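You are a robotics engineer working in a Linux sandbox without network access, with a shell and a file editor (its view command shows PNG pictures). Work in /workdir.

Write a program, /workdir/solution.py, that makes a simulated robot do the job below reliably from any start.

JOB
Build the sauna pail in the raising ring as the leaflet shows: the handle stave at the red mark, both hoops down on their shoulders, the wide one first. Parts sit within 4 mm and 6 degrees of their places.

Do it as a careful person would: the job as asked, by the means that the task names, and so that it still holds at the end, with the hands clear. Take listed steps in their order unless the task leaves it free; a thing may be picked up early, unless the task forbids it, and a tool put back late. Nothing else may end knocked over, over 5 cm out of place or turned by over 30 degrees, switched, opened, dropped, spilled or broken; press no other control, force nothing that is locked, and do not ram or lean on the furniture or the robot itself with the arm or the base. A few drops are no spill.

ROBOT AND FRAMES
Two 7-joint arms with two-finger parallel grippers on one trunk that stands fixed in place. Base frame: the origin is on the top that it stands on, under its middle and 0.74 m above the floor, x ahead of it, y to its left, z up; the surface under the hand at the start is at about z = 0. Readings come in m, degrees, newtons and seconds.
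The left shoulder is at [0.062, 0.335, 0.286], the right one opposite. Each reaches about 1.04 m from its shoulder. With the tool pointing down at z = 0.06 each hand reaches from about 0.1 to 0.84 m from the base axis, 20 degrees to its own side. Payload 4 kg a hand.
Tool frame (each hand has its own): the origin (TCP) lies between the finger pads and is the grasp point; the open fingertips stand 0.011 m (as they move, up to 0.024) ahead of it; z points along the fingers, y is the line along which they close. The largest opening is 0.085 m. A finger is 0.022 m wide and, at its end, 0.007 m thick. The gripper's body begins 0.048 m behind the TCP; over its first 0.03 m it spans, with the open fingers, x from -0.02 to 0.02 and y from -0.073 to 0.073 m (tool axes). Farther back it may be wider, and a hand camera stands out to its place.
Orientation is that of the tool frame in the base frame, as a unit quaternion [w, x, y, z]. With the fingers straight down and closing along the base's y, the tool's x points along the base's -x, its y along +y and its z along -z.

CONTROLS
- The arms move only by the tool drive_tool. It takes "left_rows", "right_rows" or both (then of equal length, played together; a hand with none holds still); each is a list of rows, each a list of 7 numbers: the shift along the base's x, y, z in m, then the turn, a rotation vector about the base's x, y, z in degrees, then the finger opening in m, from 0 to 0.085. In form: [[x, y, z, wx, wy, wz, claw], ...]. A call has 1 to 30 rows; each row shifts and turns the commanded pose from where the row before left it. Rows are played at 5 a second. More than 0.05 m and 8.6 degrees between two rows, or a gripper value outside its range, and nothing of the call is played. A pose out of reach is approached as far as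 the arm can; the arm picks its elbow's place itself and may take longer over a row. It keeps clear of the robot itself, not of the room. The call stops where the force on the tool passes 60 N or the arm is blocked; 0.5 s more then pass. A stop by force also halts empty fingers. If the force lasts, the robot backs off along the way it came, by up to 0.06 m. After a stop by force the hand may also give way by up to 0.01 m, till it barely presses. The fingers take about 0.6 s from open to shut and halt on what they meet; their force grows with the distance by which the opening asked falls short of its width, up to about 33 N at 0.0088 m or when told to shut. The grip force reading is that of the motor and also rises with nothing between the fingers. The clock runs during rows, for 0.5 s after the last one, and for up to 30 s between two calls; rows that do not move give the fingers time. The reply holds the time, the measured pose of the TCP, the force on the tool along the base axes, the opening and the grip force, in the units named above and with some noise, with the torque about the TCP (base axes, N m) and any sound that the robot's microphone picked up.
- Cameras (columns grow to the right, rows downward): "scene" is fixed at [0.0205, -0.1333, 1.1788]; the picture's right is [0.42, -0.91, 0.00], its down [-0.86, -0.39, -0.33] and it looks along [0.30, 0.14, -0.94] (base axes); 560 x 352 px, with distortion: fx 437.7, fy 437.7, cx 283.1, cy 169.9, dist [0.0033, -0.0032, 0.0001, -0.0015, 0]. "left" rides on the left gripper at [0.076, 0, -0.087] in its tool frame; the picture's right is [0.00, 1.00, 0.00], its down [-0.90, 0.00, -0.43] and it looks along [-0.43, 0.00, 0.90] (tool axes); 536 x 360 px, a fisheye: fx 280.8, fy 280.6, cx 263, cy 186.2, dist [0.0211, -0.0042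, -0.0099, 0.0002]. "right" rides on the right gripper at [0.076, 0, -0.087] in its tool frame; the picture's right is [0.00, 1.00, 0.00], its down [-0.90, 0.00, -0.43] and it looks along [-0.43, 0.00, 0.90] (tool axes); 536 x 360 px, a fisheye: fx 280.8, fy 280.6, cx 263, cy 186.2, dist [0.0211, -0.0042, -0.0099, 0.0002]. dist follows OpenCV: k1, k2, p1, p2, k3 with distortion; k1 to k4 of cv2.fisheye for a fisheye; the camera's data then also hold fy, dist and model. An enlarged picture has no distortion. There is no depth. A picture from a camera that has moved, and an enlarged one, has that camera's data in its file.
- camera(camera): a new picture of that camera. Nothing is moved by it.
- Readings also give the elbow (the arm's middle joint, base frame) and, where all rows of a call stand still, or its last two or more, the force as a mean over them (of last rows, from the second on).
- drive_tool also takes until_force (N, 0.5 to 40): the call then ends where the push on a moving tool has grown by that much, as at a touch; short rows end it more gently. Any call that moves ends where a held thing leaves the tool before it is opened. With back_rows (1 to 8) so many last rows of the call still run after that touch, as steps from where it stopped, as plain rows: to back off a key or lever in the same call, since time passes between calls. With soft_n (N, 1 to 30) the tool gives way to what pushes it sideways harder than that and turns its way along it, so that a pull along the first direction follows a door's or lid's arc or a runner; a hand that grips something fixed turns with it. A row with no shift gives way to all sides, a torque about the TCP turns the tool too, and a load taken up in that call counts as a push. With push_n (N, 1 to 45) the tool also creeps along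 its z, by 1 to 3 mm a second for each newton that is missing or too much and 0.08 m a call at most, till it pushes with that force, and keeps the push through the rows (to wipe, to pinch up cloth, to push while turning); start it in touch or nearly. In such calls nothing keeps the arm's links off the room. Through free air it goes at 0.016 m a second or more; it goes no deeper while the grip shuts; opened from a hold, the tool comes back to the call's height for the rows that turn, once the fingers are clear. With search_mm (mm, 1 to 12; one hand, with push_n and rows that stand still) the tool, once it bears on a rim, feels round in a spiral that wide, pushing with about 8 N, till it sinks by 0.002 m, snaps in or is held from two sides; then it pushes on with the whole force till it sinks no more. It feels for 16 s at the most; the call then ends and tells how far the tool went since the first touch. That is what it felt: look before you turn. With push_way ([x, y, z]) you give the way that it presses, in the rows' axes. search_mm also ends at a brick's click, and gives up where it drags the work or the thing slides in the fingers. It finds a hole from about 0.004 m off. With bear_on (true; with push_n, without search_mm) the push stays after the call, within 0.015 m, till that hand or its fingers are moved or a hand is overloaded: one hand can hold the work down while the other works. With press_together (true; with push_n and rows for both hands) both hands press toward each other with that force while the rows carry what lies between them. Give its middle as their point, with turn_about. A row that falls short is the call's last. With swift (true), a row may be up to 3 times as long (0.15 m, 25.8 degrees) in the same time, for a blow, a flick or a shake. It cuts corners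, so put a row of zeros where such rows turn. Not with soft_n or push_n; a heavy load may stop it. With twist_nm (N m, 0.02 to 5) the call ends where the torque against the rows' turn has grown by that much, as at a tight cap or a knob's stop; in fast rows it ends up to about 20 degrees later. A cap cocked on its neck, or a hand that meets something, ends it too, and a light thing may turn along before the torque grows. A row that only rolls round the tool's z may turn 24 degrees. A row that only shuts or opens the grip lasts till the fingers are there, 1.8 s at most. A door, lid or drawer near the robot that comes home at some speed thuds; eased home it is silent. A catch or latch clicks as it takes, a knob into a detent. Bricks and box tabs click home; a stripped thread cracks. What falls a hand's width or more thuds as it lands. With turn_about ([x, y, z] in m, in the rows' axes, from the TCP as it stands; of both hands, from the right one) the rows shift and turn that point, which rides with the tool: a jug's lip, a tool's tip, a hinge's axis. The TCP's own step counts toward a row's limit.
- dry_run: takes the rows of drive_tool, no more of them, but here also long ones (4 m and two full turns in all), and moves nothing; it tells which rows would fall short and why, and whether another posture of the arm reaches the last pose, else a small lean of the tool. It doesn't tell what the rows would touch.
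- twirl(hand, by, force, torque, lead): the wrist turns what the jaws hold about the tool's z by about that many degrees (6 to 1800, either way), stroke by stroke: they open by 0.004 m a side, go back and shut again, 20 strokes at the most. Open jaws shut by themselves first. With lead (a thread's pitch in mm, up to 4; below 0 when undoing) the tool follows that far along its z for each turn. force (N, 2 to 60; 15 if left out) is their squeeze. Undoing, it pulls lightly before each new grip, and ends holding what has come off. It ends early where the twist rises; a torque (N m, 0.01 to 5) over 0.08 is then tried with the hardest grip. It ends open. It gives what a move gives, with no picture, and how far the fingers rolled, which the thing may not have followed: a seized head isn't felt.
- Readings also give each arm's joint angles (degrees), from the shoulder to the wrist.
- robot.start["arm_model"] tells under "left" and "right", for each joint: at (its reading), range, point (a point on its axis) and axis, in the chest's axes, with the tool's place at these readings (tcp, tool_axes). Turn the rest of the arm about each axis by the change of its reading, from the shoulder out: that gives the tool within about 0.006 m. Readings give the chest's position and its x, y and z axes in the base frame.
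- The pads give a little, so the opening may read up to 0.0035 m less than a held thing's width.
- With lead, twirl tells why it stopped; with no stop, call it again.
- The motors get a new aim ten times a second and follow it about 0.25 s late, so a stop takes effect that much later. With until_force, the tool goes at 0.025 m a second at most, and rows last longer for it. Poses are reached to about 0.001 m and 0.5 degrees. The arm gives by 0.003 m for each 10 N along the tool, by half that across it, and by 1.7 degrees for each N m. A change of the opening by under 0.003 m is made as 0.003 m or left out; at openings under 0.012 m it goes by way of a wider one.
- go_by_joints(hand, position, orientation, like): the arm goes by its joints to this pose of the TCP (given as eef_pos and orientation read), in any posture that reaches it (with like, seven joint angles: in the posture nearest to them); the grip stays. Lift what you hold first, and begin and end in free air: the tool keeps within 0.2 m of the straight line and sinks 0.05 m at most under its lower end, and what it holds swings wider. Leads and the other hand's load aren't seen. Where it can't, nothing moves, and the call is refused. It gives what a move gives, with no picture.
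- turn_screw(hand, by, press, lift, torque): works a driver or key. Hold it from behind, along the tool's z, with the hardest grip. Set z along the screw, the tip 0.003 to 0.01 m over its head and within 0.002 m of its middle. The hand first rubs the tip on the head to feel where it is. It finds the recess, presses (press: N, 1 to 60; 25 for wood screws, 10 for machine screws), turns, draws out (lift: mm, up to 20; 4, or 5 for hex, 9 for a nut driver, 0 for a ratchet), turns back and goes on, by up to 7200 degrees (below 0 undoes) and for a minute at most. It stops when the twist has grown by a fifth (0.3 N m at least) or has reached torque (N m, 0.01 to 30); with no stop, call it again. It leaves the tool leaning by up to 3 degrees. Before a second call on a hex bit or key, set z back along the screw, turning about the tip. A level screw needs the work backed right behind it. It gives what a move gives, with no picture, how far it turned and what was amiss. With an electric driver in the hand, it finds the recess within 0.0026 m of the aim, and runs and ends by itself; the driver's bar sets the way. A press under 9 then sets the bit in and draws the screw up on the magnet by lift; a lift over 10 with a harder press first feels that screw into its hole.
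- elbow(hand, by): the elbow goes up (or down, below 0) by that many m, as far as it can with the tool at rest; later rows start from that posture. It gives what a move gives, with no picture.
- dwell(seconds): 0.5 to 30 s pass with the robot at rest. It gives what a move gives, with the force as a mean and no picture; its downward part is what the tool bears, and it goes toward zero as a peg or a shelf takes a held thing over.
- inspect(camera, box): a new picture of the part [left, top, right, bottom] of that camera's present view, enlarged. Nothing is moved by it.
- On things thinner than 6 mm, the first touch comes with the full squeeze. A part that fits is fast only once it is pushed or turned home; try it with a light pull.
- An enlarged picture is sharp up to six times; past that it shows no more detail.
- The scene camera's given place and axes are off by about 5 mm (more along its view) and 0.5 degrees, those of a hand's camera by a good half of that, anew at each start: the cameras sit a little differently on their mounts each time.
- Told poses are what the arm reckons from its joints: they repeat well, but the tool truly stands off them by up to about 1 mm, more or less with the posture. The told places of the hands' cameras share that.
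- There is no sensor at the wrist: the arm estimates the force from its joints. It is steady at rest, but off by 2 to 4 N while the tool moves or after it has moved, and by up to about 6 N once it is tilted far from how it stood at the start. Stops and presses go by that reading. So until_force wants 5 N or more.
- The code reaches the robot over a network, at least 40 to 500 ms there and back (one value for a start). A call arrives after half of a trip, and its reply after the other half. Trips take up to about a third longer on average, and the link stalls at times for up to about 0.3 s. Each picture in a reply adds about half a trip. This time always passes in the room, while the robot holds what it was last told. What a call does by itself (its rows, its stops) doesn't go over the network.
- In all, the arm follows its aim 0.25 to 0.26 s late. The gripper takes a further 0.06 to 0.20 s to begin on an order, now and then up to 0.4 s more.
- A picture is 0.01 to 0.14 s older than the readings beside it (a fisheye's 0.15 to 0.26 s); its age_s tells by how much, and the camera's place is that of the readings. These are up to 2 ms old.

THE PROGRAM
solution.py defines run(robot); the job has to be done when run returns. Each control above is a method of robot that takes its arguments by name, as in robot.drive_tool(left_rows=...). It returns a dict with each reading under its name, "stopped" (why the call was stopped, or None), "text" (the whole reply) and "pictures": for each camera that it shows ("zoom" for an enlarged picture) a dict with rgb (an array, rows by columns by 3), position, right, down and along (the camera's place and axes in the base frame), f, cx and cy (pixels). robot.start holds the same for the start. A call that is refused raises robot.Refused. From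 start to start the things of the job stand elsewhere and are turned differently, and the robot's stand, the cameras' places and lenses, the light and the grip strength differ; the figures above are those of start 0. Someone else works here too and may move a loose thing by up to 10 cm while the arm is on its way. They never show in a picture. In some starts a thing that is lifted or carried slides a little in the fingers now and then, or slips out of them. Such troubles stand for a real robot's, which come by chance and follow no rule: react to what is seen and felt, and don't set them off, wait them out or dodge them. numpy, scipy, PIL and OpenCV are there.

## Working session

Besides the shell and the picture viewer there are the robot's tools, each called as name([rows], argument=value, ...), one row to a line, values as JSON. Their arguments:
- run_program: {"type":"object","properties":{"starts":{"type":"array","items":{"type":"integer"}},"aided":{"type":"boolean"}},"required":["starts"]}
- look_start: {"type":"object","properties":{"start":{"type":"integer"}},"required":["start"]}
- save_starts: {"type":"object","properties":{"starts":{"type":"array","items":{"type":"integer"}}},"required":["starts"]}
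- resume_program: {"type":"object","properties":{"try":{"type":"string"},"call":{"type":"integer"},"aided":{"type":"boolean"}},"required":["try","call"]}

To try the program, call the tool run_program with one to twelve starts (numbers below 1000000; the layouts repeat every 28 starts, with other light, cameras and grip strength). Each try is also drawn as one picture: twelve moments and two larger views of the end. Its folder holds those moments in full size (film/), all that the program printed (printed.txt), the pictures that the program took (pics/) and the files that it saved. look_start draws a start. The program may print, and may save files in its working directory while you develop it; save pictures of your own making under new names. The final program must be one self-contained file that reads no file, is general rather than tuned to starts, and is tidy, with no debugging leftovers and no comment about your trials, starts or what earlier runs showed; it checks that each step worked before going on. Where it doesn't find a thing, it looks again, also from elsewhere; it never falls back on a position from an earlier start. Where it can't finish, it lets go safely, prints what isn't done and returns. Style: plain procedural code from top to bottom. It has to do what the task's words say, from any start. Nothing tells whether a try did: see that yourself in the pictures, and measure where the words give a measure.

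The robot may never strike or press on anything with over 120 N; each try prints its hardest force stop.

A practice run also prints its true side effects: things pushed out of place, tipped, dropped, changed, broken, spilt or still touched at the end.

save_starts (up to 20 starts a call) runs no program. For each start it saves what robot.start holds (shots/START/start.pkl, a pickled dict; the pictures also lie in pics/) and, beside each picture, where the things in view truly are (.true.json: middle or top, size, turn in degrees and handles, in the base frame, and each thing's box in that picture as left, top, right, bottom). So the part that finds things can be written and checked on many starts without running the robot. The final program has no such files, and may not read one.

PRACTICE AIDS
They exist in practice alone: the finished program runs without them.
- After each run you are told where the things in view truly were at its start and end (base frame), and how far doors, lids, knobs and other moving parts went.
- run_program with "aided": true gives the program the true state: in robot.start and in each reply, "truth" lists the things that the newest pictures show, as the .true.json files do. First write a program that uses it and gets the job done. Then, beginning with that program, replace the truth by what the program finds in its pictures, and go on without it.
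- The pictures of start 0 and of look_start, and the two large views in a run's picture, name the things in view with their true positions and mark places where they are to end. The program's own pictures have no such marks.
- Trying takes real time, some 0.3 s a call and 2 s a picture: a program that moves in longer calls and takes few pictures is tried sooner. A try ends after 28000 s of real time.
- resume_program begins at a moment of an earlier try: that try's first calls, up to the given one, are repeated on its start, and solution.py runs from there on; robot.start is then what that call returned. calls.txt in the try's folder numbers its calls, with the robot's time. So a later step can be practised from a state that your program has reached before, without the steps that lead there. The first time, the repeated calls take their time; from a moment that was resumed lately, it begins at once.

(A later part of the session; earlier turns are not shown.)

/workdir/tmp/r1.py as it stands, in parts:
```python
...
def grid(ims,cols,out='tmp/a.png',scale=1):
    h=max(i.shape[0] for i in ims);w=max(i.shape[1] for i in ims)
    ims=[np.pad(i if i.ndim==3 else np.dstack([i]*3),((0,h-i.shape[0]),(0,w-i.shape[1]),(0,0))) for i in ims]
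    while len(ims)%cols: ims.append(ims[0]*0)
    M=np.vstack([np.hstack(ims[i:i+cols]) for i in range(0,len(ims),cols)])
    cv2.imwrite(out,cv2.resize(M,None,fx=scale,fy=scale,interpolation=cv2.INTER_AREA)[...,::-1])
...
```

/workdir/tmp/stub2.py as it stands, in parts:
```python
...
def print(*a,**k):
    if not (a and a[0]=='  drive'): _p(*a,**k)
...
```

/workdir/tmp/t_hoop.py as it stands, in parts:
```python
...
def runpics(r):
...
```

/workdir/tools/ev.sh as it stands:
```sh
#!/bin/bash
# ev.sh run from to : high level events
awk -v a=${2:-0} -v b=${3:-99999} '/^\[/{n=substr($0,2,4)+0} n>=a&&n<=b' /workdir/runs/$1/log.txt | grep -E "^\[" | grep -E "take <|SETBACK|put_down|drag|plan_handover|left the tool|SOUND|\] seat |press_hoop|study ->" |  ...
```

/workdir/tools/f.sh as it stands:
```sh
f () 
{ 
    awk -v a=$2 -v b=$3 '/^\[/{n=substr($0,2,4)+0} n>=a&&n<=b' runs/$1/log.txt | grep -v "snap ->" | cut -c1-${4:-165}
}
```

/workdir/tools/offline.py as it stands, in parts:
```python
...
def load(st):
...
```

run_program(starts=[178,179,180,181,182,183,184,185,186,187,188,189])

```text
start 178: the program ran to its end; ended at 1564 s after 530 calls; force stops 0; side effects: none; picture: runs/023_start178/film.png
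truly, at the start (base frame, m): handle stave middle [0.177, 0.381, 0.005], turned 40.0 degrees; pail stave middle [0.335, 0.396, 0.066], turned 90.0 degrees; pail stave middle [0.335, 0.35, 0.066], turned 90.0 degrees; pail stave middle [0.254, 0.254, 0.02], turned 172.0 degrees; pail stave middle [0.287, 0.184, 0.023], turned 130.0 degrees; pail stave middle [0.205, 0.189, 0.006], turned -60.0 degrees; pail stave middle [0.455, -0.114, 0.007], turned 93.0 degrees; pail stave middle [0.266, -0.226, 0.007], turned 83.0 degrees; pail stave middle [0.335, -0.247, 0.066], turned -90.0 degrees; pail stave middle [0.335, -0.293, 0.066], turned -90.0 degrees; pail stave middle [0.224, -0.334, 0.007], turned -126.0 degrees; wide hoop middle [0.51, 0.363, 0.011], turned -105.0 degrees; narrow hoop middle [0.495, -0.343, 0.007], turned -34.0 degrees; leaflet middle [0.638, 0.032, 0.133], turned -88.0 degrees
truly, at the end (base frame, m): handle stave middle [0.386, 0.04, 0.106], turned 0.0 degrees; pail stave middle [0.311, 0.106, 0.07], turned 98.0 degrees; pail stave middle [0.276, 0.091, 0.07], turned 131.0 degrees; pail stave middle [0.276, -0.01, 0.07], turned -131.0 degrees; pail stave middle [0.31, -0.026, 0.07], turned -98.0 degrees; pail stave middle [0.256, 0.059, 0.07], turned 164.0 degrees; pail stave middle [0.256, 0.021, 0.07], turned -163.0 degrees; pail stave middle [0.348, -0.021, 0.07], turned -66.0 degrees; pail stave middle [0.348, 0.101, 0.07], turned 66.0 degrees; pail stave middle [0.377, 0.076, 0.07], turned 33.0 degrees; pail stave middle [0.376, 0.004, 0.07], turned -33.0 degrees; wide hoop middle [0.32, 0.041, 0.053], turned -149.0 degrees; narrow hoop middle [0.321, 0.039, 0.103], turned 50.0 degrees
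Setback: a stave is not where it was seen
The pail is built.
seated 11 hoops 2 setbacks 0 clock 1564.2 calls 530

start 179: the program ran to its end; ended at 1416 s after 496 calls; force stops 0; side effects: none; picture: runs/023_start179/film.png
truly, at the start (base frame, m): handle stave middle [0.282, 0.37, 0.005], turned 21.0 degrees; pail stave middle [0.335, 0.296, 0.066], turned 90.0 degrees; pail stave middle [0.335, 0.25, 0.066], turned 90.0 degrees; pail stave middle [0.228, 0.157, 0.006], turned 35.0 degrees; pail stave middle [0.43, 0.134, 0.007], turned -25.0 degrees; pail stave middle [0.419, 0.072, 0.007], turned 162.0 degrees; pail stave middle [0.447, -0.174, 0.007], turned 13.0 degrees; pail stave middle [0.335, -0.301, 0.066], turned -90.0 degrees; pail stave middle [0.335, -0.347, 0.066], turned -90.0 degrees; pail stave middle [0.167, -0.317, 0.007], turned -113.0 degrees; pail stave middle [0.335, -0.439, 0.066], turned -90.0 degrees; wide hoop middle [0.476, 0.314, 0.011], turned -168.0 degrees; narrow hoop middle [0.538, -0.427, 0.007], turned -106.0 degrees; leaflet middle [0.623, -0.057, 0.133], turned -92.0 degrees
truly, at the end (base frame, m): handle stave middle [0.386, -0.06, 0.106], turned 0.0 degrees; pail stave middle [0.256, -0.079, 0.07], turned -164.0 degrees; pail stave middle [0.276, -0.01, 0.07], turned 131.0 degrees; pail stave middle [0.311, -0.126, 0.07], turned -98.0 degrees; pail stave middle [0.348, -0.121, 0.07], turned -65.0 degrees; pail stave middle [0.377, -0.024, 0.07], turned 33.0 degrees; pail stave middle [0.276, -0.11, 0.07], turned -131.0 degrees; pail stave middle [0.31, 0.006, 0.07], turned 98.0 degrees; pail stave middle [0.348, 0.001, 0.07], turned 66.0 degrees; pail stave middle [0.376, -0.096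, 0.07], turned -33.0 degrees; pail stave middle [0.256, -0.041, 0.07], turned 163.0 degrees; wide hoop middle [0.321, -0.061, 0.053], turned -172.0 degrees; narrow hoop middle [0.32, -0.06, 0.103], turned -32.0 degrees
The pail is built.
seated 11 hoops 2 setbacks 0 clock 1416.0 calls 496

start 180: the program ran to its end; ended at 1720 s after 595 calls; force stops 0; side effects: none; picture: runs/023_start180/film.png
truly, at the start (base frame, m): handle stave middle [0.387, 0.638, 0.005], turned -165.0 degrees; pail stave middle [0.361, 0.568, 0.03], turned 88.0 degrees; pail stave middle [0.165, 0.432, 0.006], turned -90.0 degrees; pail stave middle [0.208, 0.286, 0.006], turned 176.0 degrees; pail stave middle [0.335, 0.358, 0.066], turned 90.0 degrees; pail stave middle [0.471, 0.282, 0.007], turned 26.0 degrees; pail stave middle [0.27, -0.007, 0.007], turned -13.0 degrees; pail stave middle [0.282, -0.135, 0.025], turned 175.0 degrees; pail stave middle [0.117, -0.124, 0.007], turned -91.0 degrees; pail stave middle [0.335, -0.193, 0.066], turned -90.0 degrees; pail stave middle [0.2, -0.298, 0.006], turned 38.0 degrees; wide hoop middle [0.527, 0.462, 0.011], turned -79.0 degrees; narrow hoop middle [0.517, -0.185, 0.007], turned -86.0 degrees; leaflet middle [0.649, 0.14, 0.133], turned -90.0 degrees
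truly, at the end (base frame, m): handle stave middle [0.385, 0.14, 0.106], turned 0.0 degrees; pail stave middle [0.275, 0.09, 0.07], turned -131.0 degrees; pail stave middle [0.348, 0.079, 0.07], turned -67.0 degrees; pail stave middle [0.276, 0.191, 0.07], turned 131.0 degrees; pail stave middle [0.311, 0.206, 0.07], turned 98.0 degrees; pail stave middle [0.31, 0.074, 0.07], turned -98.0 degrees; pail stave middle [0.376, 0.176, 0.07], turned 33.0 degrees; pail stave middle [0.255, 0.159, 0.07], turned 164.0 degrees; pail stave middle [0.376, 0.104, 0.07], turned -33.0 degrees; pail stave middle [0.348, 0.2, 0.07], turned 65.0 degrees; pail stave middle [0.255, 0.121, 0.07], turned -163.0 degrees; wide hoop middle [0.319, 0.139, 0.053], turned 1.0 degrees; narrow hoop middle [0.319, 0.139, 0.103], turned -29.0 degrees
The pail is built.
seated 11 hoops 2 setbacks 0 clock 1719.4 calls 595

start 181: the program ran to its end; ended at 2123 s after 647 calls; force stops 0; side effects: none; picture: runs/023_start181/film.png
truly, at the start (base frame, m): handle stave middle [0.239, 0.559, 0.033], turned 176.0 degrees; pail stave middle [0.028, 0.483, 0.007], turned 45.0 degrees; pail stave middle [0.235, 0.5, 0.066], turned 90.0 degrees; pail stave middle [0.235, 0.454, 0.066], turned 90.0 degrees; pail stave middle [0.141, 0.44, 0.007], turned 178.0 degrees; pail stave middle [0.208, 0.317, 0.006], turned -173.0 degrees; pail stave middle [0.308, 0.016, 0.007], turned -86.0 degrees; pail stave middle [0.095, -0.057, 0.007], turned 140.0 degrees; pail stave middle [0.235, -0.097, 0.066], turned -90.0 degrees; pail stave middle [0.168, -0.163, 0.007], turned -125.0 degrees; pail stave middle [0.359, -0.207, 0.006], turned -176.0 degrees; wide hoop middle [0.374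, 0.537, 0.011], turned -82.0 degrees; narrow hoop middle [0.38, -0.11, 0.007], turned -90.0 degrees; leaflet middle [0.549, 0.19, 0.133], turned -90.0 degrees
truly, at the end (base frame, m): handle stave middle [0.286, 0.191, 0.106], turned 0.0 degrees; pail stave middle [0.156, 0.209, 0.07], turned 163.0 degrees; pail stave middle [0.248, 0.251, 0.07], turned 66.0 degrees; pail stave middle [0.211, 0.256, 0.07], turned 98.0 degrees; pail stave middle [0.176, 0.139, 0.07], turned -131.0 degrees; pail stave middle [0.277, 0.154, 0.07], turned -33.0 degrees; pail stave middle [0.176, 0.24, 0.07], turned 131.0 degrees; pail stave middle [0.248, 0.129, 0.07], turned -65.0 degrees; pail stave middle [0.276, 0.226, 0.07], turned 33.0 degrees; pail stave middle [0.211, 0.124, 0.07], turned -97.0 degrees; pail stave middle [0.156, 0.17, 0.07], turned -163.0 degrees; wide hoop middle [0.221, 0.189, 0.053], turned 69.0 degrees; narrow hoop middle [0.219, 0.191, 0.103], turned 25.0 degrees; gable middle [0.315, -0.675, 0.028], turned -90.0 degrees
Setback: no free way for the right arm
The pail is built.
seated 11 hoops 2 setbacks 0 clock 2122.4 calls 647

start 182: the program ran to its end; ended at 1765 s after 584 calls; force stops 0; side effects: none; picture: runs/023_start182/film.png
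truly, at the start (base frame, m): handle stave middle [0.296, 0.476, 0.007], turned -91.0 degrees; pail stave middle [0.247, 0.219, 0.019], turned 165.0 degrees; pail stave middle [0.335, 0.25, 0.066], turned 90.0 degrees; pail stave middle [0.121, 0.045, 0.006], turned 41.0 degrees; pail stave middle [0.237, 0.129, 0.006], turned 161.0 degrees; pail stave middle [0.376, 0.074, 0.007], turned -37.0 degrees; pail stave middle [0.366, -0.191, 0.007], turned -108.0 degrees; pail stave middle [0.239, -0.221, 0.006], turned -103.0 degrees; pail stave middle [0.266, -0.317, 0.006], turned -109.0 degrees; pail stave middle [0.335, -0.393, 0.066], turned -90.0 degrees; pail stave middle [0.392, -0.494, 0.007], turned 151.0 degrees; wide hoop middle [0.493, 0.257, 0.011], turned -75.0 degrees; narrow hoop middle [0.588, -0.416, 0.007], turned -20.0 degrees; leaflet middle [0.649, -0.06, 0.133], turned -90.0 degrees
truly, at the end (base frame, m): handle stave middle [0.386, -0.06, 0.106], turned 0.0 degrees; pail stave middle [0.276, -0.11, 0.07], turned -131.0 degrees; pail stave middle [0.276, -0.009, 0.07], turned 131.0 degrees; pail stave middle [0.311, -0.126, 0.07], turned -98.0 degrees; pail stave middle [0.348, -0.121, 0.07], turned -66.0 degrees; pail stave middle [0.349, 0.001, 0.07], turned 65.0 degrees; pail stave middle [0.377, -0.024, 0.07], turned 33.0 degrees; pail stave middle [0.255, -0.041, 0.07], turned 163.0 degrees; pail stave middle [0.255, -0.079, 0.07], turned -164.0 degrees; pail stave middle [0.311, 0.006, 0.07], turned 98.0 degrees; pail stave middle [0.377, -0.097, 0.07], turned -33.0 degrees; wide hoop middle [0.32, -0.061, 0.053], turned -140.0 degrees; narrow hoop middle [0.32, -0.061, 0.103], turned 63.0 degrees
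Setback: the left hand did not lift its part
The pail is built.
seated 11 hoops 2 setbacks 0 clock 1764.6 calls 584

start 183: the program ran to its end; ended at 1781 s after 507 calls; force stops 0; side effects: none; picture: runs/023_start183/film.png
truly, at the start (base frame, m): handle stave middle [0.302, 0.387, 0.005], turned 3.0 degrees; pail stave middle [0.335, 0.296, 0.066], turned 90.0 degrees; pail stave middle [0.244, 0.27, 0.006], turned -135.0 degrees; pail stave middle [0.335, 0.204, 0.066], turned 90.0 degrees; pail stave middle [0.211, 0.105, 0.007], turned 77.0 degrees; pail stave middle [0.459, 0.03, 0.007], turned -99.0 degrees; pail stave middle [0.194, -0.189, 0.007], turned 116.0 degrees; pail stave middle [0.335, -0.301, 0.066], turned -90.0 degrees; pail stave middle [0.216, -0.319, 0.007], turned 40.0 degrees; pail stave middle [0.335, -0.393, 0.066], turned -90.0 degrees; pail stave middle [0.24, -0.422, 0.007], turned 166.0 degrees; wide hoop middle [0.496, 0.282, 0.011], turned 3.0 degrees; narrow hoop middle [0.502, -0.396, 0.007], turned -104.0 degrees; leaflet middle [0.632, -0.05, 0.133], turned -90.0 degrees
truly, at the end (base frame, m): handle stave middle [0.386, -0.06, 0.106], turned 0.0 degrees; pail stave middle [0.311, 0.007, 0.07], turned 98.0 degrees; pail stave middle [0.31, -0.126, 0.07], turned -98.0 degrees; pail stave middle [0.348, 0.001, 0.07], turned 66.0 degrees; pail stave middle [0.276, -0.11, 0.07], turned -131.0 degrees; pail stave middle [0.377, -0.024, 0.07], turned 32.0 degrees; pail stave middle [0.257, -0.078, 0.07], turned -164.0 degrees; pail stave middle [0.277, -0.008, 0.07], turned 131.0 degrees; pail stave middle [0.348, -0.121, 0.07], turned -66.0 degrees; pail stave middle [0.256, -0.04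, 0.07], turned 164.0 degrees; pail stave middle [0.377, -0.097, 0.07], turned -33.0 degrees; wide hoop middle [0.321, -0.059, 0.053], turned 18.0 degrees; narrow hoop middle [0.32, -0.061, 0.103], turned -30.0 degrees
The pail is built.
seated 11 hoops 2 setbacks 0 clock 1780.4 calls 507

start 184: the program ran to its end; ended at 2102 s after 628 calls; force stops 0; side effects: none; picture: runs/023_start184/film.png
truly, at the start (base frame, m): handle stave middle [0.502, 0.375, 0.005], turned -151.0 degrees; pail stave middle [0.247, 0.397, 0.007], turned -148.0 degrees; pail stave middle [0.335, 0.25, 0.066], turned 90.0 degrees; pail stave middle [0.191, 0.129, 0.007], turned 94.0 degrees; pail stave middle [0.335, 0.158, 0.066], turned 90.0 degrees; pail stave middle [0.413, 0.126, 0.007], turned -121.0 degrees; pail stave middle [0.42, -0.191, 0.007], turned 119.0 degrees; pail stave middle [0.459, -0.233, 0.007], turned -152.0 degrees; pail stave middle [0.335, -0.347, 0.066], turned -90.0 degrees; pail stave middle [0.335, -0.393, 0.066], turned -90.0 degrees; pail stave middle [0.365, -0.539, 0.007], turned 106.0 degrees; wide hoop middle [0.48, 0.24, 0.011], turned -90.0 degrees; narrow hoop middle [0.504, -0.4, 0.007], turned -78.0 degrees; leaflet middle [0.649, -0.06, 0.133], turned -90.0 degrees
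truly, at the end (base frame, m): handle stave middle [0.386, -0.06, 0.106], turned 0.0 degrees; pail stave middle [0.276, -0.11, 0.07], turned -131.0 degrees; pail stave middle [0.276, -0.009, 0.07], turned 130.0 degrees; pail stave middle [0.256, -0.079, 0.07], turned -164.0 degrees; pail stave middle [0.256, -0.041, 0.07], turned 163.0 degrees; pail stave middle [0.31, -0.126, 0.07], turned -98.0 degrees; pail stave middle [0.377, -0.024, 0.07], turned 34.0 degrees; pail stave middle [0.377, -0.095, 0.07], turned -33.0 degrees; pail stave middle [0.348, 0.001, 0.07], turned 66.0 degrees; pail stave middle [0.311, 0.007, 0.07], turned 98.0 degrees; pail stave middle [0.348, -0.121, 0.07], turned -66.0 degrees; wide hoop middle [0.32, -0.06, 0.053], turned -134.0 degrees; narrow hoop middle [0.321, -0.061, 0.103], turned 38.0 degrees
Setback: the right arm was stopped: stopped (right hand): the held thing left the tool; the commanded pose is now the measured one
Setback: the right arm was stopped: stopped (right hand): the held thing left the tool; the commanded pose is now the measured one
Setback: the left hand did not lift its part
The pail is built.
seated 11 hoops 2 setbacks 0 clock 2102.2 calls 628

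start 185: the program ran to its end; ended at 1980 s after 675 calls; force stops 0; side effects: none; picture: runs/023_start185/film.png
truly, at the start (base frame, m): handle stave middle [0.21, 0.536, 0.005], turned 159.0 degrees; pail stave middle [0.235, 0.446, 0.066], turned 90.0 degrees; pail stave middle [0.159, 0.39, 0.007], turned -72.0 degrees; pail stave middle [0.235, 0.354, 0.066], turned 90.0 degrees; pail stave middle [0.235, 0.308, 0.066], turned 90.0 degrees; pail stave middle [0.165, 0.272, 0.007], turned -149.0 degrees; pail stave middle [0.154, -0.034, 0.007], turned -139.0 degrees; pail stave middle [0.235, -0.151, 0.066], turned -90.0 degrees; pail stave middle [0.235, -0.197, 0.066], turned -90.0 degrees; pail stave middle [0.084, -0.179, 0.007], turned -157.0 degrees; pail stave middle [0.214, -0.38, 0.007], turned 138.0 degrees; wide hoop middle [0.425, 0.404, 0.011], turned -7.0 degrees; narrow hoop middle [0.414, -0.217, 0.007], turned -99.0 degrees; leaflet middle [0.525, 0.093, 0.133], turned -90.0 degrees
truly, at the end (base frame, m): handle stave middle [0.286, 0.09, 0.106], turned 0.0 degrees; pail stave middle [0.211, 0.156, 0.07], turned 98.0 degrees; pail stave middle [0.247, 0.028, 0.07], turned -66.0 degrees; pail stave middle [0.176, 0.141, 0.07], turned 131.0 degrees; pail stave middle [0.156, 0.11, 0.07], turned 163.0 degrees; pail stave middle [0.175, 0.04, 0.07], turned -131.0 degrees; pail stave middle [0.276, 0.126, 0.07], turned 33.0 degrees; pail stave middle [0.155, 0.072, 0.07], turned -164.0 degrees; pail stave middle [0.248, 0.151, 0.07], turned 65.0 degrees; pail stave middle [0.21, 0.025, 0.07], turned -98.0 degrees; pail stave middle [0.277, 0.054, 0.07], turned -33.0 degrees; wide hoop middle [0.219, 0.09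, 0.053], turned 84.0 degrees; narrow hoop middle [0.221, 0.089, 0.103], turned -173.0 degrees
Setback: the left arm was stopped: stopped (left hand): the held thing left the tool; the commanded pose is now the measured one
Setback: the left hand did not lift its part
Setback: the left hand met something on its way: stopped in row 7 (left hand): the force on the tool changed by as much as was asked; the commanded pose now lies on the row's line, as far along as the tool got
The pail is built.
seated 11 hoops 2 setbacks 0 clock 1980.2 calls 675

start 186: the program ran to its end; ended at 1679 s after 563 calls; force stops 0; side effects: none; picture: runs/023_start186/film.png
truly, at the start (base frame, m): handle stave middle [0.397, 0.413, 0.005], turned 145.0 degrees; pail stave middle [0.246, 0.277, 0.006], turned -134.0 degrees; pail stave middle [0.335, 0.25, 0.066], turned 90.0 degrees; pail stave middle [0.267, 0.198, 0.007], turned 37.0 degrees; pail stave middle [0.475, 0.071, 0.007], turned -134.0 degrees; pail stave middle [0.239, 0.078, 0.007], turned 8.0 degrees; pail stave middle [0.443, -0.23, 0.007], turned 169.0 degrees; pail stave middle [0.404, -0.366, 0.021], turned 8.0 degrees; pail stave middle [0.336, -0.343, 0.066], turned -90.0 degrees; pail stave middle [0.24, -0.449, 0.007], turned 34.0 degrees; pail stave middle [0.351, -0.544, 0.007], turned 95.0 degrees; wide hoop middle [0.503, 0.218, 0.011], turned -95.0 degrees; narrow hoop middle [0.528, -0.458, 0.007], turned 104.0 degrees; leaflet middle [0.63, -0.099, 0.133], turned -90.0 degrees
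truly, at the end (base frame, m): handle stave middle [0.385, -0.06, 0.106], turned 0.0 degrees; pail stave middle [0.256, -0.041, 0.07], turned 163.0 degrees; pail stave middle [0.311, 0.006, 0.07], turned 98.0 degrees; pail stave middle [0.31, -0.125, 0.07], turned -99.0 degrees; pail stave middle [0.275, -0.11, 0.07], turned -130.0 degrees; pail stave middle [0.377, -0.024, 0.07], turned 33.0 degrees; pail stave middle [0.347, -0.121, 0.07], turned -66.0 degrees; pail stave middle [0.276, -0.009, 0.07], turned 130.0 degrees; pail stave middle [0.348, 0.001, 0.07], turned 65.0 degrees; pail stave middle [0.376, -0.097, 0.07], turned -34.0 degrees; pail stave middle [0.255, -0.078, 0.07], turned -164.0 degrees; wide hoop middle [0.32, -0.059, 0.053], turned -119.0 degrees; narrow hoop middle [0.32, -0.061, 0.103], turned 175.0 degrees
Setback: a stave is not where it was seen
The pail is built.
seated 11 hoops 2 setbacks 0 clock 1678.7 calls 563

start 187: the program ran to its end; ended at 1606 s after 531 calls; force stops 0; side effects: none; picture: runs/023_start187/film.png
truly, at the start (base frame, m): handle stave middle [0.278, 0.515, 0.005], turned 160.0 degrees; pail stave middle [0.21, 0.471, 0.02], turned 152.0 degrees; pail stave middle [0.335, 0.35, 0.066], turned 90.0 degrees; pail stave middle [0.158, 0.234, 0.007], turned -110.0 degrees; pail stave middle [0.335, 0.258, 0.066], turned 90.0 degrees; pail stave middle [0.261, 0.201, 0.007], turned -84.0 degrees; pail stave middle [0.303, -0.106, 0.007], turned 155.0 degrees; pail stave middle [0.11, -0.175, 0.007], turned -9.0 degrees; pail stave middle [0.335, -0.247, 0.066], turned -90.0 degrees; pail stave middle [0.335, -0.289, 0.065], turned -90.0 degrees; pail stave middle [0.336, -0.386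, 0.024], turned -92.0 degrees; wide hoop middle [0.563, 0.372, 0.011], turned -91.0 degrees; narrow hoop middle [0.502, -0.339, 0.007], turned 21.0 degrees; leaflet middle [0.609, 0.037, 0.133], turned -88.0 degrees
truly, at the end (base frame, m): handle stave middle [0.386, 0.04, 0.106], turned 0.0 degrees; pail stave middle [0.348, -0.021, 0.07], turned -66.0 degrees; pail stave middle [0.276, 0.091, 0.07], turned 131.0 degrees; pail stave middle [0.376, 0.003, 0.07], turned -34.0 degrees; pail stave middle [0.255, 0.058, 0.07], turned 163.0 degrees; pail stave middle [0.256, 0.021, 0.07], turned -164.0 degrees; pail stave middle [0.377, 0.076, 0.07], turned 33.0 degrees; pail stave middle [0.31, -0.026, 0.069], turned -98.0 degrees; pail stave middle [0.348, 0.101, 0.07], turned 65.0 degrees; pail stave middle [0.311, 0.106, 0.07], turned 97.0 degrees; pail stave middle [0.276, -0.011, 0.07], turned -131.0 degrees; wide hoop middle [0.32, 0.041, 0.053], turned -164.0 degrees; narrow hoop middle [0.32, 0.039, 0.103], turned 115.0 degrees
The pail is built.
seated 11 hoops 2 setbacks 0 clock 1605.7 calls 531

start 188: the program ran to its end; ended at 1972 s after 593 calls; force stops 0; side effects: none; picture: runs/023_start188/film.png
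truly, at the start (base frame, m): handle stave middle [0.452, 0.378, 0.016], turned -29.0 degrees; pail stave middle [0.335, 0.296, 0.066], turned 90.0 degrees; pail stave middle [0.215, 0.201, 0.007], turned 52.0 degrees; pail stave middle [0.335, 0.204, 0.066], turned 90.0 degrees; pail stave middle [0.275, 0.209, 0.006], turned -94.0 degrees; pail stave middle [0.29, 0.067, 0.007], turned 150.0 degrees; pail stave middle [0.332, -0.214, 0.007], turned 133.0 degrees; pail stave middle [0.214, -0.242, 0.007], turned 175.0 degrees; pail stave middle [0.335, -0.347, 0.066], turned -90.0 degrees; pail stave middle [0.213, -0.289, 0.015], turned -32.0 degrees; pail stave middle [0.249, -0.504, 0.007], turned -57.0 degrees; wide hoop middle [0.537, 0.265, 0.011], turned -84.0 degrees; narrow hoop middle [0.542, -0.403, 0.007], turned -115.0 degrees; leaflet middle [0.649, -0.06, 0.133], turned -90.0 degrees
truly, at the end (base frame, m): handle stave middle [0.386, -0.06, 0.106], turned 0.0 degrees; pail stave middle [0.276, -0.009, 0.07], turned 130.0 degrees; pail stave middle [0.311, -0.126, 0.07], turned -98.0 degrees; pail stave middle [0.256, -0.041, 0.07], turned 163.0 degrees; pail stave middle [0.377, -0.096, 0.07], turned -33.0 degrees; pail stave middle [0.376, -0.024, 0.07], turned 33.0 degrees; pail stave middle [0.348, 0.001, 0.07], turned 65.0 degrees; pail stave middle [0.348, -0.12, 0.07], turned -65.0 degrees; pail stave middle [0.311, 0.006, 0.07], turned 98.0 degrees; pail stave middle [0.255, -0.078, 0.07], turned -164.0 degrees; pail stave middle [0.275, -0.11, 0.07], turned -131.0 degrees; wide hoop middle [0.32, -0.061, 0.053], turned -79.0 degrees; narrow hoop middle [0.32, -0.061, 0.103], turned -59.0 degrees
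Setback: the right hand did not lift its part
The pail is built.
seated 11 hoops 2 setbacks 0 clock 1971.8 calls 593

start 189: the program ran to its end; ended at 1539 s after 552 calls; force stops 0; side effects: none; picture: runs/023_start189/film.png
truly, at the start (base frame, m): handle stave middle [0.341, 0.609, 0.017], turned -41.0 degrees; pail stave middle [0.285, 0.546, 0.066], turned 90.0 degrees; pail stave middle [0.192, 0.518, 0.007], turned -32.0 degrees; pail stave middle [0.219, 0.377, 0.022], turned -180.0 degrees; pail stave middle [0.285, 0.408, 0.066], turned 90.0 degrees; pail stave middle [0.416, 0.343, 0.007], turned 149.0 degrees; pail stave middle [0.233, 0.059, 0.007], turned -56.0 degrees; pail stave middle [0.237, -0.013, 0.026], turned -8.0 degrees; pail stave middle [0.285, -0.097, 0.066], turned -90.0 degrees; pail stave middle [0.285, -0.143, 0.066], turned -90.0 degrees; pail stave middle [0.285, -0.189, 0.066], turned -90.0 degrees; wide hoop middle [0.42, 0.514, 0.011], turned -91.0 degrees; narrow hoop middle [0.535, -0.141, 0.007], turned -30.0 degrees; leaflet middle [0.599, 0.19, 0.133], turned -90.0 degrees
truly, at the end (base frame, m): handle stave middle [0.335, 0.19, 0.106], turned 1.0 degrees; pail stave middle [0.298, 0.251, 0.07], turned 66.0 degrees; pail stave middle [0.261, 0.124, 0.069], turned -98.0 degrees; pail stave middle [0.226, 0.139, 0.07], turned -130.0 degrees; pail stave middle [0.205, 0.171, 0.07], turned -163.0 degrees; pail stave middle [0.299, 0.129, 0.07], turned -65.0 degrees; pail stave middle [0.326, 0.227, 0.07], turned 33.0 degrees; pail stave middle [0.327, 0.154, 0.07], turned -32.0 degrees; pail stave middle [0.206, 0.208, 0.07], turned 164.0 degrees; pail stave middle [0.226, 0.241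, 0.07], turned 131.0 degrees; pail stave middle [0.26, 0.256, 0.07], turned 98.0 degrees; wide hoop middle [0.27, 0.191, 0.053], turned -126.0 degrees; narrow hoop middle [0.27, 0.189, 0.103], turned 96.0 degrees
The pail is built.
seated 11 hoops 2 setbacks 0 clock 1538.7 calls 552
```

```bash
cd /workdir; diff -r src tmp/src_023 && echo same; for r in 023_start181 023_start185 023_start184; do echo == $r; tools/ev.sh $r | grep -B3 -A2 "SETBACK\|LEFT TOOL" | cut -c1-140; done
```

```text
same
== 023_start181
[ 441 1427.6] take <stave [0.33 0.333 0.007] z-0.02> <plan left open 0.059 cost 0.1 > 
[ 448 1461.3] plan_handover -> True (0.3s)
[ 460 1490.8] seat right
[ 462 1508.3] !!SETBACK in seat no free way for the right arm
[ 463 1510.4] put_down right
[ 514 1720.3] study -> <stave [0.415 0.106 0.006] z-0.01> 0.80 (4.8s)
== 023_start185
[ 83 275.0] take <stave [ 0.155 -0.033 0.007] z-0.02> <plan left open 0.052 cost 4.4 > 
[ 90 300.1] plan_handover -> False (1.9s)
[ 90 300.1] put_down left
[ 91 300.1] go_by_joints STOPPED LEFT TOOL
[ 119 412.6] study -> <stave [ 0.118 -0.035 0.007] z-0.02> 0.85 (3.3s)
[ 119 412.6] take <stave [ 0.118 -0.035 0.007] z-0.02> <plan left open 0.059 cost 4.8 > 
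--
[ 355 1051.2] seat right
[ 399 1162.3] study -> <stave [0.159 0.391 0.007] z-0.02> 0.81 (2.4s)
[ 399 1162.3] take <stave [0.159 0.391 0.007] z-0.02> <plan left open 0.051 cost 6.9 > 
[ 409 1189.7] drive l [ 0. 0. 140.2] [0. 0. 0.] claw 0.0 {'until_force': 25} F [0.5, -0.4, -1.7] w 0.0208 LEFT TOOL
[ 409 1192.2] !!SETBACK in take the left hand did not lift its part
[ 440 1308.0] study -> <stave [0.162 0.394 0.007] z-0.02> 0.79 (2.6s)
[ 440 1308.0] take <stave [0.162 0.394 0.007] z-0.02> <plan left open 0.047 cost 7.3 > 
--
[ 495 1456.0] plan_handover -> True (0.3s)
[ 506 1480.9] seat left
[ 542 1586.5] take <part [0.425 0.406 0.01 ] z1.00> <plan left open 0.026 cost -0.7 > 
[ 548 1599.4] !!SETBACK in take the left hand met something on its way: stopped in row 7 (left hand): the force on the tool change
[ 586 1731.6] take <part [0.517 0.435 0.01 ] z1.00> <plan left open 0.026 cost -1.0 > 
[ 632 1864.9] take <part [ 0.415 -0.216 0.008] z1.00> <plan right open 0.026 cost -0.1 > 
== 023_start184
[ 119 402.9] study -> <stave [ 0.335 -0.346 0.063] z1.00> 0.60 (2.3s)
[ 119 402.9] take <stave [ 0.335 -0.346 0.063] z1.00> <plan right open 0.026 cost 0.8 direct> 
[ 126 424.3] seat right
[ 128 427.7] go_by_joints STOPPED LEFT TOOL
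[ 128 427.7] SOUND ['heard: thud']
[ 168 616.6] study -> <stave [ 0.294 -0.182 0.027] z0.31> 0.69 (3.4s)
--
[ 442 1420.3] study -> <stave [ 0.458 -0.233 0.007] z-0.02> 0.84 (2.8s)
[ 442 1420.3] take <stave [ 0.458 -0.233 0.007] z-0.02> <plan right open 0.060 cost 0.2 > 
[ 449 1446.2] plan_handover -> True (0.3s)
[ 450 1446.2] go_by_joints STOPPED LEFT TOOL
[ 450 1446.2] SOUND ['heard: thud']
[ 477 1559.2] study -> <stave [ 0.507 -0.064 0.007] z-0.02> 0.74 (4.2s)
--
[ 484 1586.6] plan_handover -> True (0.3s)
[ 495 1609.5] seat left
[ 522 1691.0] take <part [0.48 0.241 0.01 ] z1.00> <plan left open 0.026 cost -0.2 > 
[ 529 1704.9] drive l [ 0. 0. 147.7] [0. 0. 0.] claw 0.0 {'until_force': 25} F [-1.2, 0.6, 0.5] w 0.0 LEFT TOOL
[ 529 1709.3] !!SETBACK in take the left hand did not lift its part
[ 562 1864.1] take <part [0.48 0.241 0.01 ] z1.00> <plan left open 0.026 cost -0.2 > 
[ 597 1990.0] take <part [ 0.504 -0.4 0.006] z1.00> <plan right open 0.026 cost -0.9 > 
```

```bash
cd /workdir && . tools/f.sh; f 023_start185 538 552 200; echo; f 023_start181 455 470 170; python3 - <<'EOF'
exec(open('/workdir/tmp/t_hoop.py').read())
P=runpics('023_start185')
sel=[p for p in P if 538<=p[0]<=548 or 583<=p[0]<=590]
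print([(p[0],p[1]) for p in sel])
grid([cv2.resize(cv2.imread(p[3])[...,::-1],(400,400)) for p in sel],3)
EOF
```

```text
[ 542 1586.5]   take <part [0.425 0.406 0.01 ] z1.00> <plan left open 0.026 cost -0.7 > [pic,pic]
[ 545 1591.0]     drive l [0. 0. 0.] [0. 0. 0.] claw 0.026  F [-0.6, -1.0, -0.4] w 0.0264 
[ 547 1592.0]     drive l [   0.5    0.2 -109.8] [-0.1  0.1  0.1] claw 0.026 {'until_force': 15} F [-0.3, 0.0, 1.7] w 0.0264 
[ 548 1597.4]     drive l [  0.    0.2 -34.2] [-0.   0.  -0.4] claw 0.026 {'until_force': 15} F [1.2, -0.8, 1.2] w 0.0244 stopped in row 7 (left hand): the force on the tool changed by as much as was 
[ 548 1599.4]     !!SETBACK in take the left hand met something on its way: stopped in row 7 (left hand): the force on the tool changed by as much as was asked; the commanded pose now lies on the row'
[ 548 1599.4] free_hands
[ 549 1599.4]   drive l [  0.    0.  118.1] [0. 0. 0.] claw 0.026 {'until_force': 25} F [-0.7, -0.9, -1.9] w 0.0256 
[ 549 1604.7] survey

[ 455 1476.6]   check_grip left [pic,pic] array
[ 455 1476.6]   check_grip -> 0.8 mm 3.4 deg  (0.1s)
[ 456 1476.6]   drive r [ -5.3  20.8 -33.6] [-0.1  2.  -2.7] claw 0.036 {'until_force': 15} F [-0.8, -0.4, -1.0] w 0.0363 
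[ 457 1480.9]   drive r [ -3.3  21.8 -33.5] [-0.2 -0.2 -0.1] claw 0.036 {'until_force': 10} F [-2.0, -0.7, 2.0] w 0.0363 
[ 458 1483.5]   drive r [0. 0. 0.] [0. 0. 0.] claw 0.0  F [-1.7, -1.6, 1.5] w 0.0099 
[ 459 1485.2]   drive l [0. 0. 0.] [0. 0. 0.] claw 0.061200000000000004  F [-0.7, 2.1, -0.3] w 0.0616 
[ 460 1486.9]   drive l [-11.7  45.1  52.2] [0. 0. 0.] claw 0.061200000000000004 {'until_force': 20} F [1.9, -0.6, -0.6] w 0.0616 
[ 460 1490.8] seat right
[ 462 1508.3]   !!SETBACK in seat no free way for the right arm
[ 462 1508.3] free_hands
[ 463 1508.3]   drive r [0. 0. 0.] [0. 0. 0.] claw 0.0  F [-1.2, -0.7, 2.1] w 0.0097 
[ 463 1510.4]   put_down right
[ 465 1518.1]     drive r [  -0.1    0.  -145.5] [ 0.2 -0.   0.1] claw 0.0 {'until_force': 7} F [-0.4, -0.3, 1.4] w 0.0097 
[ 466 1525.0]     drive r [-0.   0.  -4.8] [ 0. -0.  0.] claw 0.0 {'until_force': 7} F [-0.8, 0.9, 0.7] w 0.0097 
[ 467 1526.1]     drive r [0. 0. 0.] [0. 0. 0.] claw 0.0277  F [-1.3, 0.8, 1.3] w 0.0276 
[ 468 1527.8]     drive r [ -0.2 -27.5  29. ] [0. 0. 0.] claw 0.0277 {'until_force': 20} F [0.7, -0.2, 1.0] w 0.0276 
[ 469 1530.2]     drive r [ 0.   0.  47.5] [0. 0. 0.] claw 0.0277 {'until_force': 25} F [-1.1, -0.9, 1.6] w 0.0276 
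[ 469 1533.1] check_pail
[(540, 'left'), (542, 'left'), (546, 'left'), (584, 'left'), (586, 'left'), (589, 'left')]
```

View /workdir/tmp/a.png

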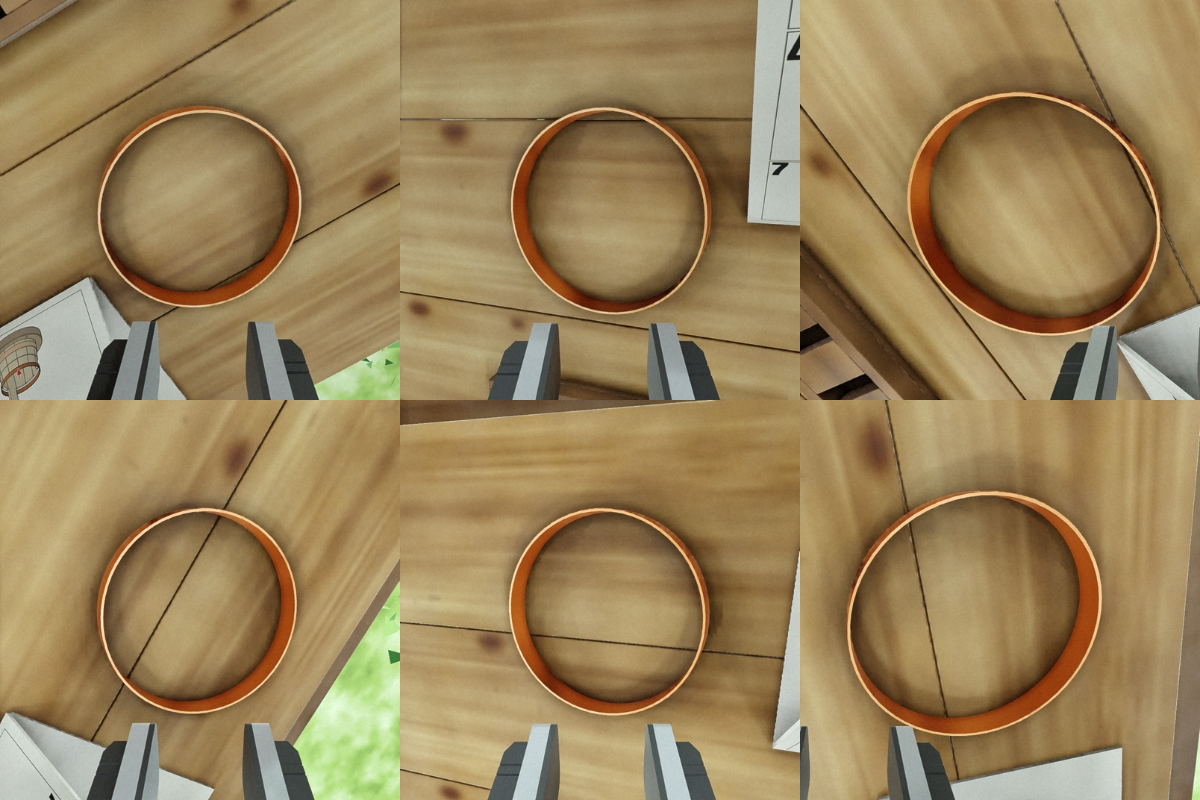

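```bash
cd /workdir && python3 - <<'EOF'
exec(open('/workdir/tmp/t_hoop.py').read())
for r,ns,h in (('023_start185',range(545,550),'left'),('023_start185',range(588,593),'left'),('019_start75',range(119,123),'right')):
    C=pickle.load(open(f'runs/{r}/calls.pkl','rb'))
    for n in ns:
        name,kw,rep=C[n]
        if name=='drive_tool': print(r,n,rep[h+'_eef_pos'],rep[h+'_orientation'],rep[h+'_contact_force'],rep[h+'_wrist_torque'],rep[h+'_grip_width'],rep['stopped'])
C=pickle.load(open('runs/023_start185/calls.pkl','rb')); print(C[548][2]['text'])
EOF
tools/ev.sh 019_start75 110 170 | cut -c1-120
```

```text
023_start185 545 [0.4931, 0.3726, 0.1753] [-0.001, 0.842, 0.54, 0.003] [-0.6, -1.0, -0.4] [0.11, -0.18, 0.0] 0.0264 None
023_start185 547 [0.4938, 0.3728, 0.0647] [-0.001, 0.839, 0.544, 0.002] [-0.3, 0.0, 1.7] [0.18, -0.11, -0.01] 0.0264 None
023_start185 548 [0.4941, 0.372, 0.0459] [-0.001, 0.842, 0.54, 0.003] [1.2, -0.8, 1.2] [-0.01, -0.02, -0.03] 0.0244 stopped in row 7 (left hand): the force on the tool changed by as much as was asked; the commanded pose now lies on the row's line, as far along as the tool got
023_start185 549 [0.4933, 0.3731, 0.1629] [0.0, 0.841, 0.54, 0.002] [-0.7, -0.9, -1.9] [0.18, -0.17, -0.14] 0.0256 None
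023_start185 588 [0.4439, 0.4537, 0.1755] [0.0, 0.793, 0.609, 0.001] [1.6, -1.4, 0.1] [0.29, 0.13, -0.02] 0.0256 None
023_start185 590 [0.4434, 0.4531, 0.0644] [0.0, 0.793, 0.609, 0.001] [0.1, -0.7, 1.6] [0.16, -0.03, -0.14] 0.0256 None
023_start185 591 [0.4445, 0.4542, 0.031] [0.0, 0.793, 0.609, 0.001] [-1.4, -0.8, 1.0] [0.22, -0.37, -0.02] 0.0256 None
023_start185 592 [0.4445, 0.454, 0.031] [0.0, 0.793, 0.609, 0.001] [-1.7, -1.2, 0.8] [0.19, -0.33, -0.07] 0.0032 None
019_start75 120 [0.2899, -0.1145, 0.0575] [-0.028, 0.99, 0.134, -0.016] [1.4, -0.3, 0.4] [0.1, 0.26, 0.3] 0.0599 None
019_start75 121 [0.2901, -0.1127, 0.0466] [-0.024, 0.991, 0.135, -0.013] [0.6, -1.1, 3.2] [0.08, -0.06, 0.05] 0.0607 stopped in row 5 (right hand): the force on the tool changed by as much as was asked; the commanded pose now lies on the row's line, as far along as the tool got
019_start75 122 [0.2897, -0.1125, 0.1592] [-0.027, 0.99, 0.134, -0.015] [2.2, 0.5, -1.9] [0.07, 0.39, 0.02] 0.0603 None
clock: 1599.4
left_eef_pos: [0.4941, 0.372, 0.0459]
left_orientation: [-0.001, 0.842, 0.54, 0.003]
left_contact_force: [1.2, -0.8, 1.2]
left_wrist_torque: [-0.01, -0.02, -0.03]
left_grip_width: 0.0244
left_finger_force: 0.1
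left_joint angles: [10.6, 39.6, 23.8, 108.7, -25.2, 36.6, -36.6]
left_elbow: [0.3268, 0.286, 0.6089]
right_eef_pos: [0.3395, -0.5401, 0.4495]
right_orientation: [-0.002, 0.257, 0.966, -0.001]
right_contact_force: [2.2, 1.0, -1.4]
right_wrist_torque: [-0.12, 0.37, -0.02]
right_grip_width: 0.0588
right_finger_force: 0.0
right_joint angles: [-88.9, 33.9, -103.9, 73.0, 35.7, 112.1, 147.4]
right_elbow: [0.051, -0.559, 0.639]
left joints allow a turn about the tool's z of: [290.0, -170.0]
chest position: [-0.0, -0.0001, 0.286]
chest axes: [[1.0, 0.0, 0.0], [0.0, 1.0, 0.0], [0.0, 0.0, 1.0]]
stopped in row 7 (left hand): the force on the tool changed by as much as was asked; the commanded pose now lies on the row's line, as far along as the tool got
[ 116 405.6] study -> <stave [ 0.303 -0.106 0.007] z-0.02> 0.79 (2.6s)
[ 116 405.6] take <stave [ 0.303 -0.106 0.007] z-0.02> <plan right open 0.060 cost 1.2 > 
[ 121 420.2] !!SETBACK in take the right hand met something on its way: stopped in row 5 (right hand): the force on the 
[ 147 526.4] study -> <stave [ 0.303 -0.106 0.007] z-0.02> 0.80 (2.5s)
[ 147 526.4] take <stave [ 0.303 -0.106 0.007] z-0.02> <plan right open 0.061 cost 1.7 > 
[ 154 552.9] plan_handover -> True (0.2s)
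[ 166 576.0] seat left
```

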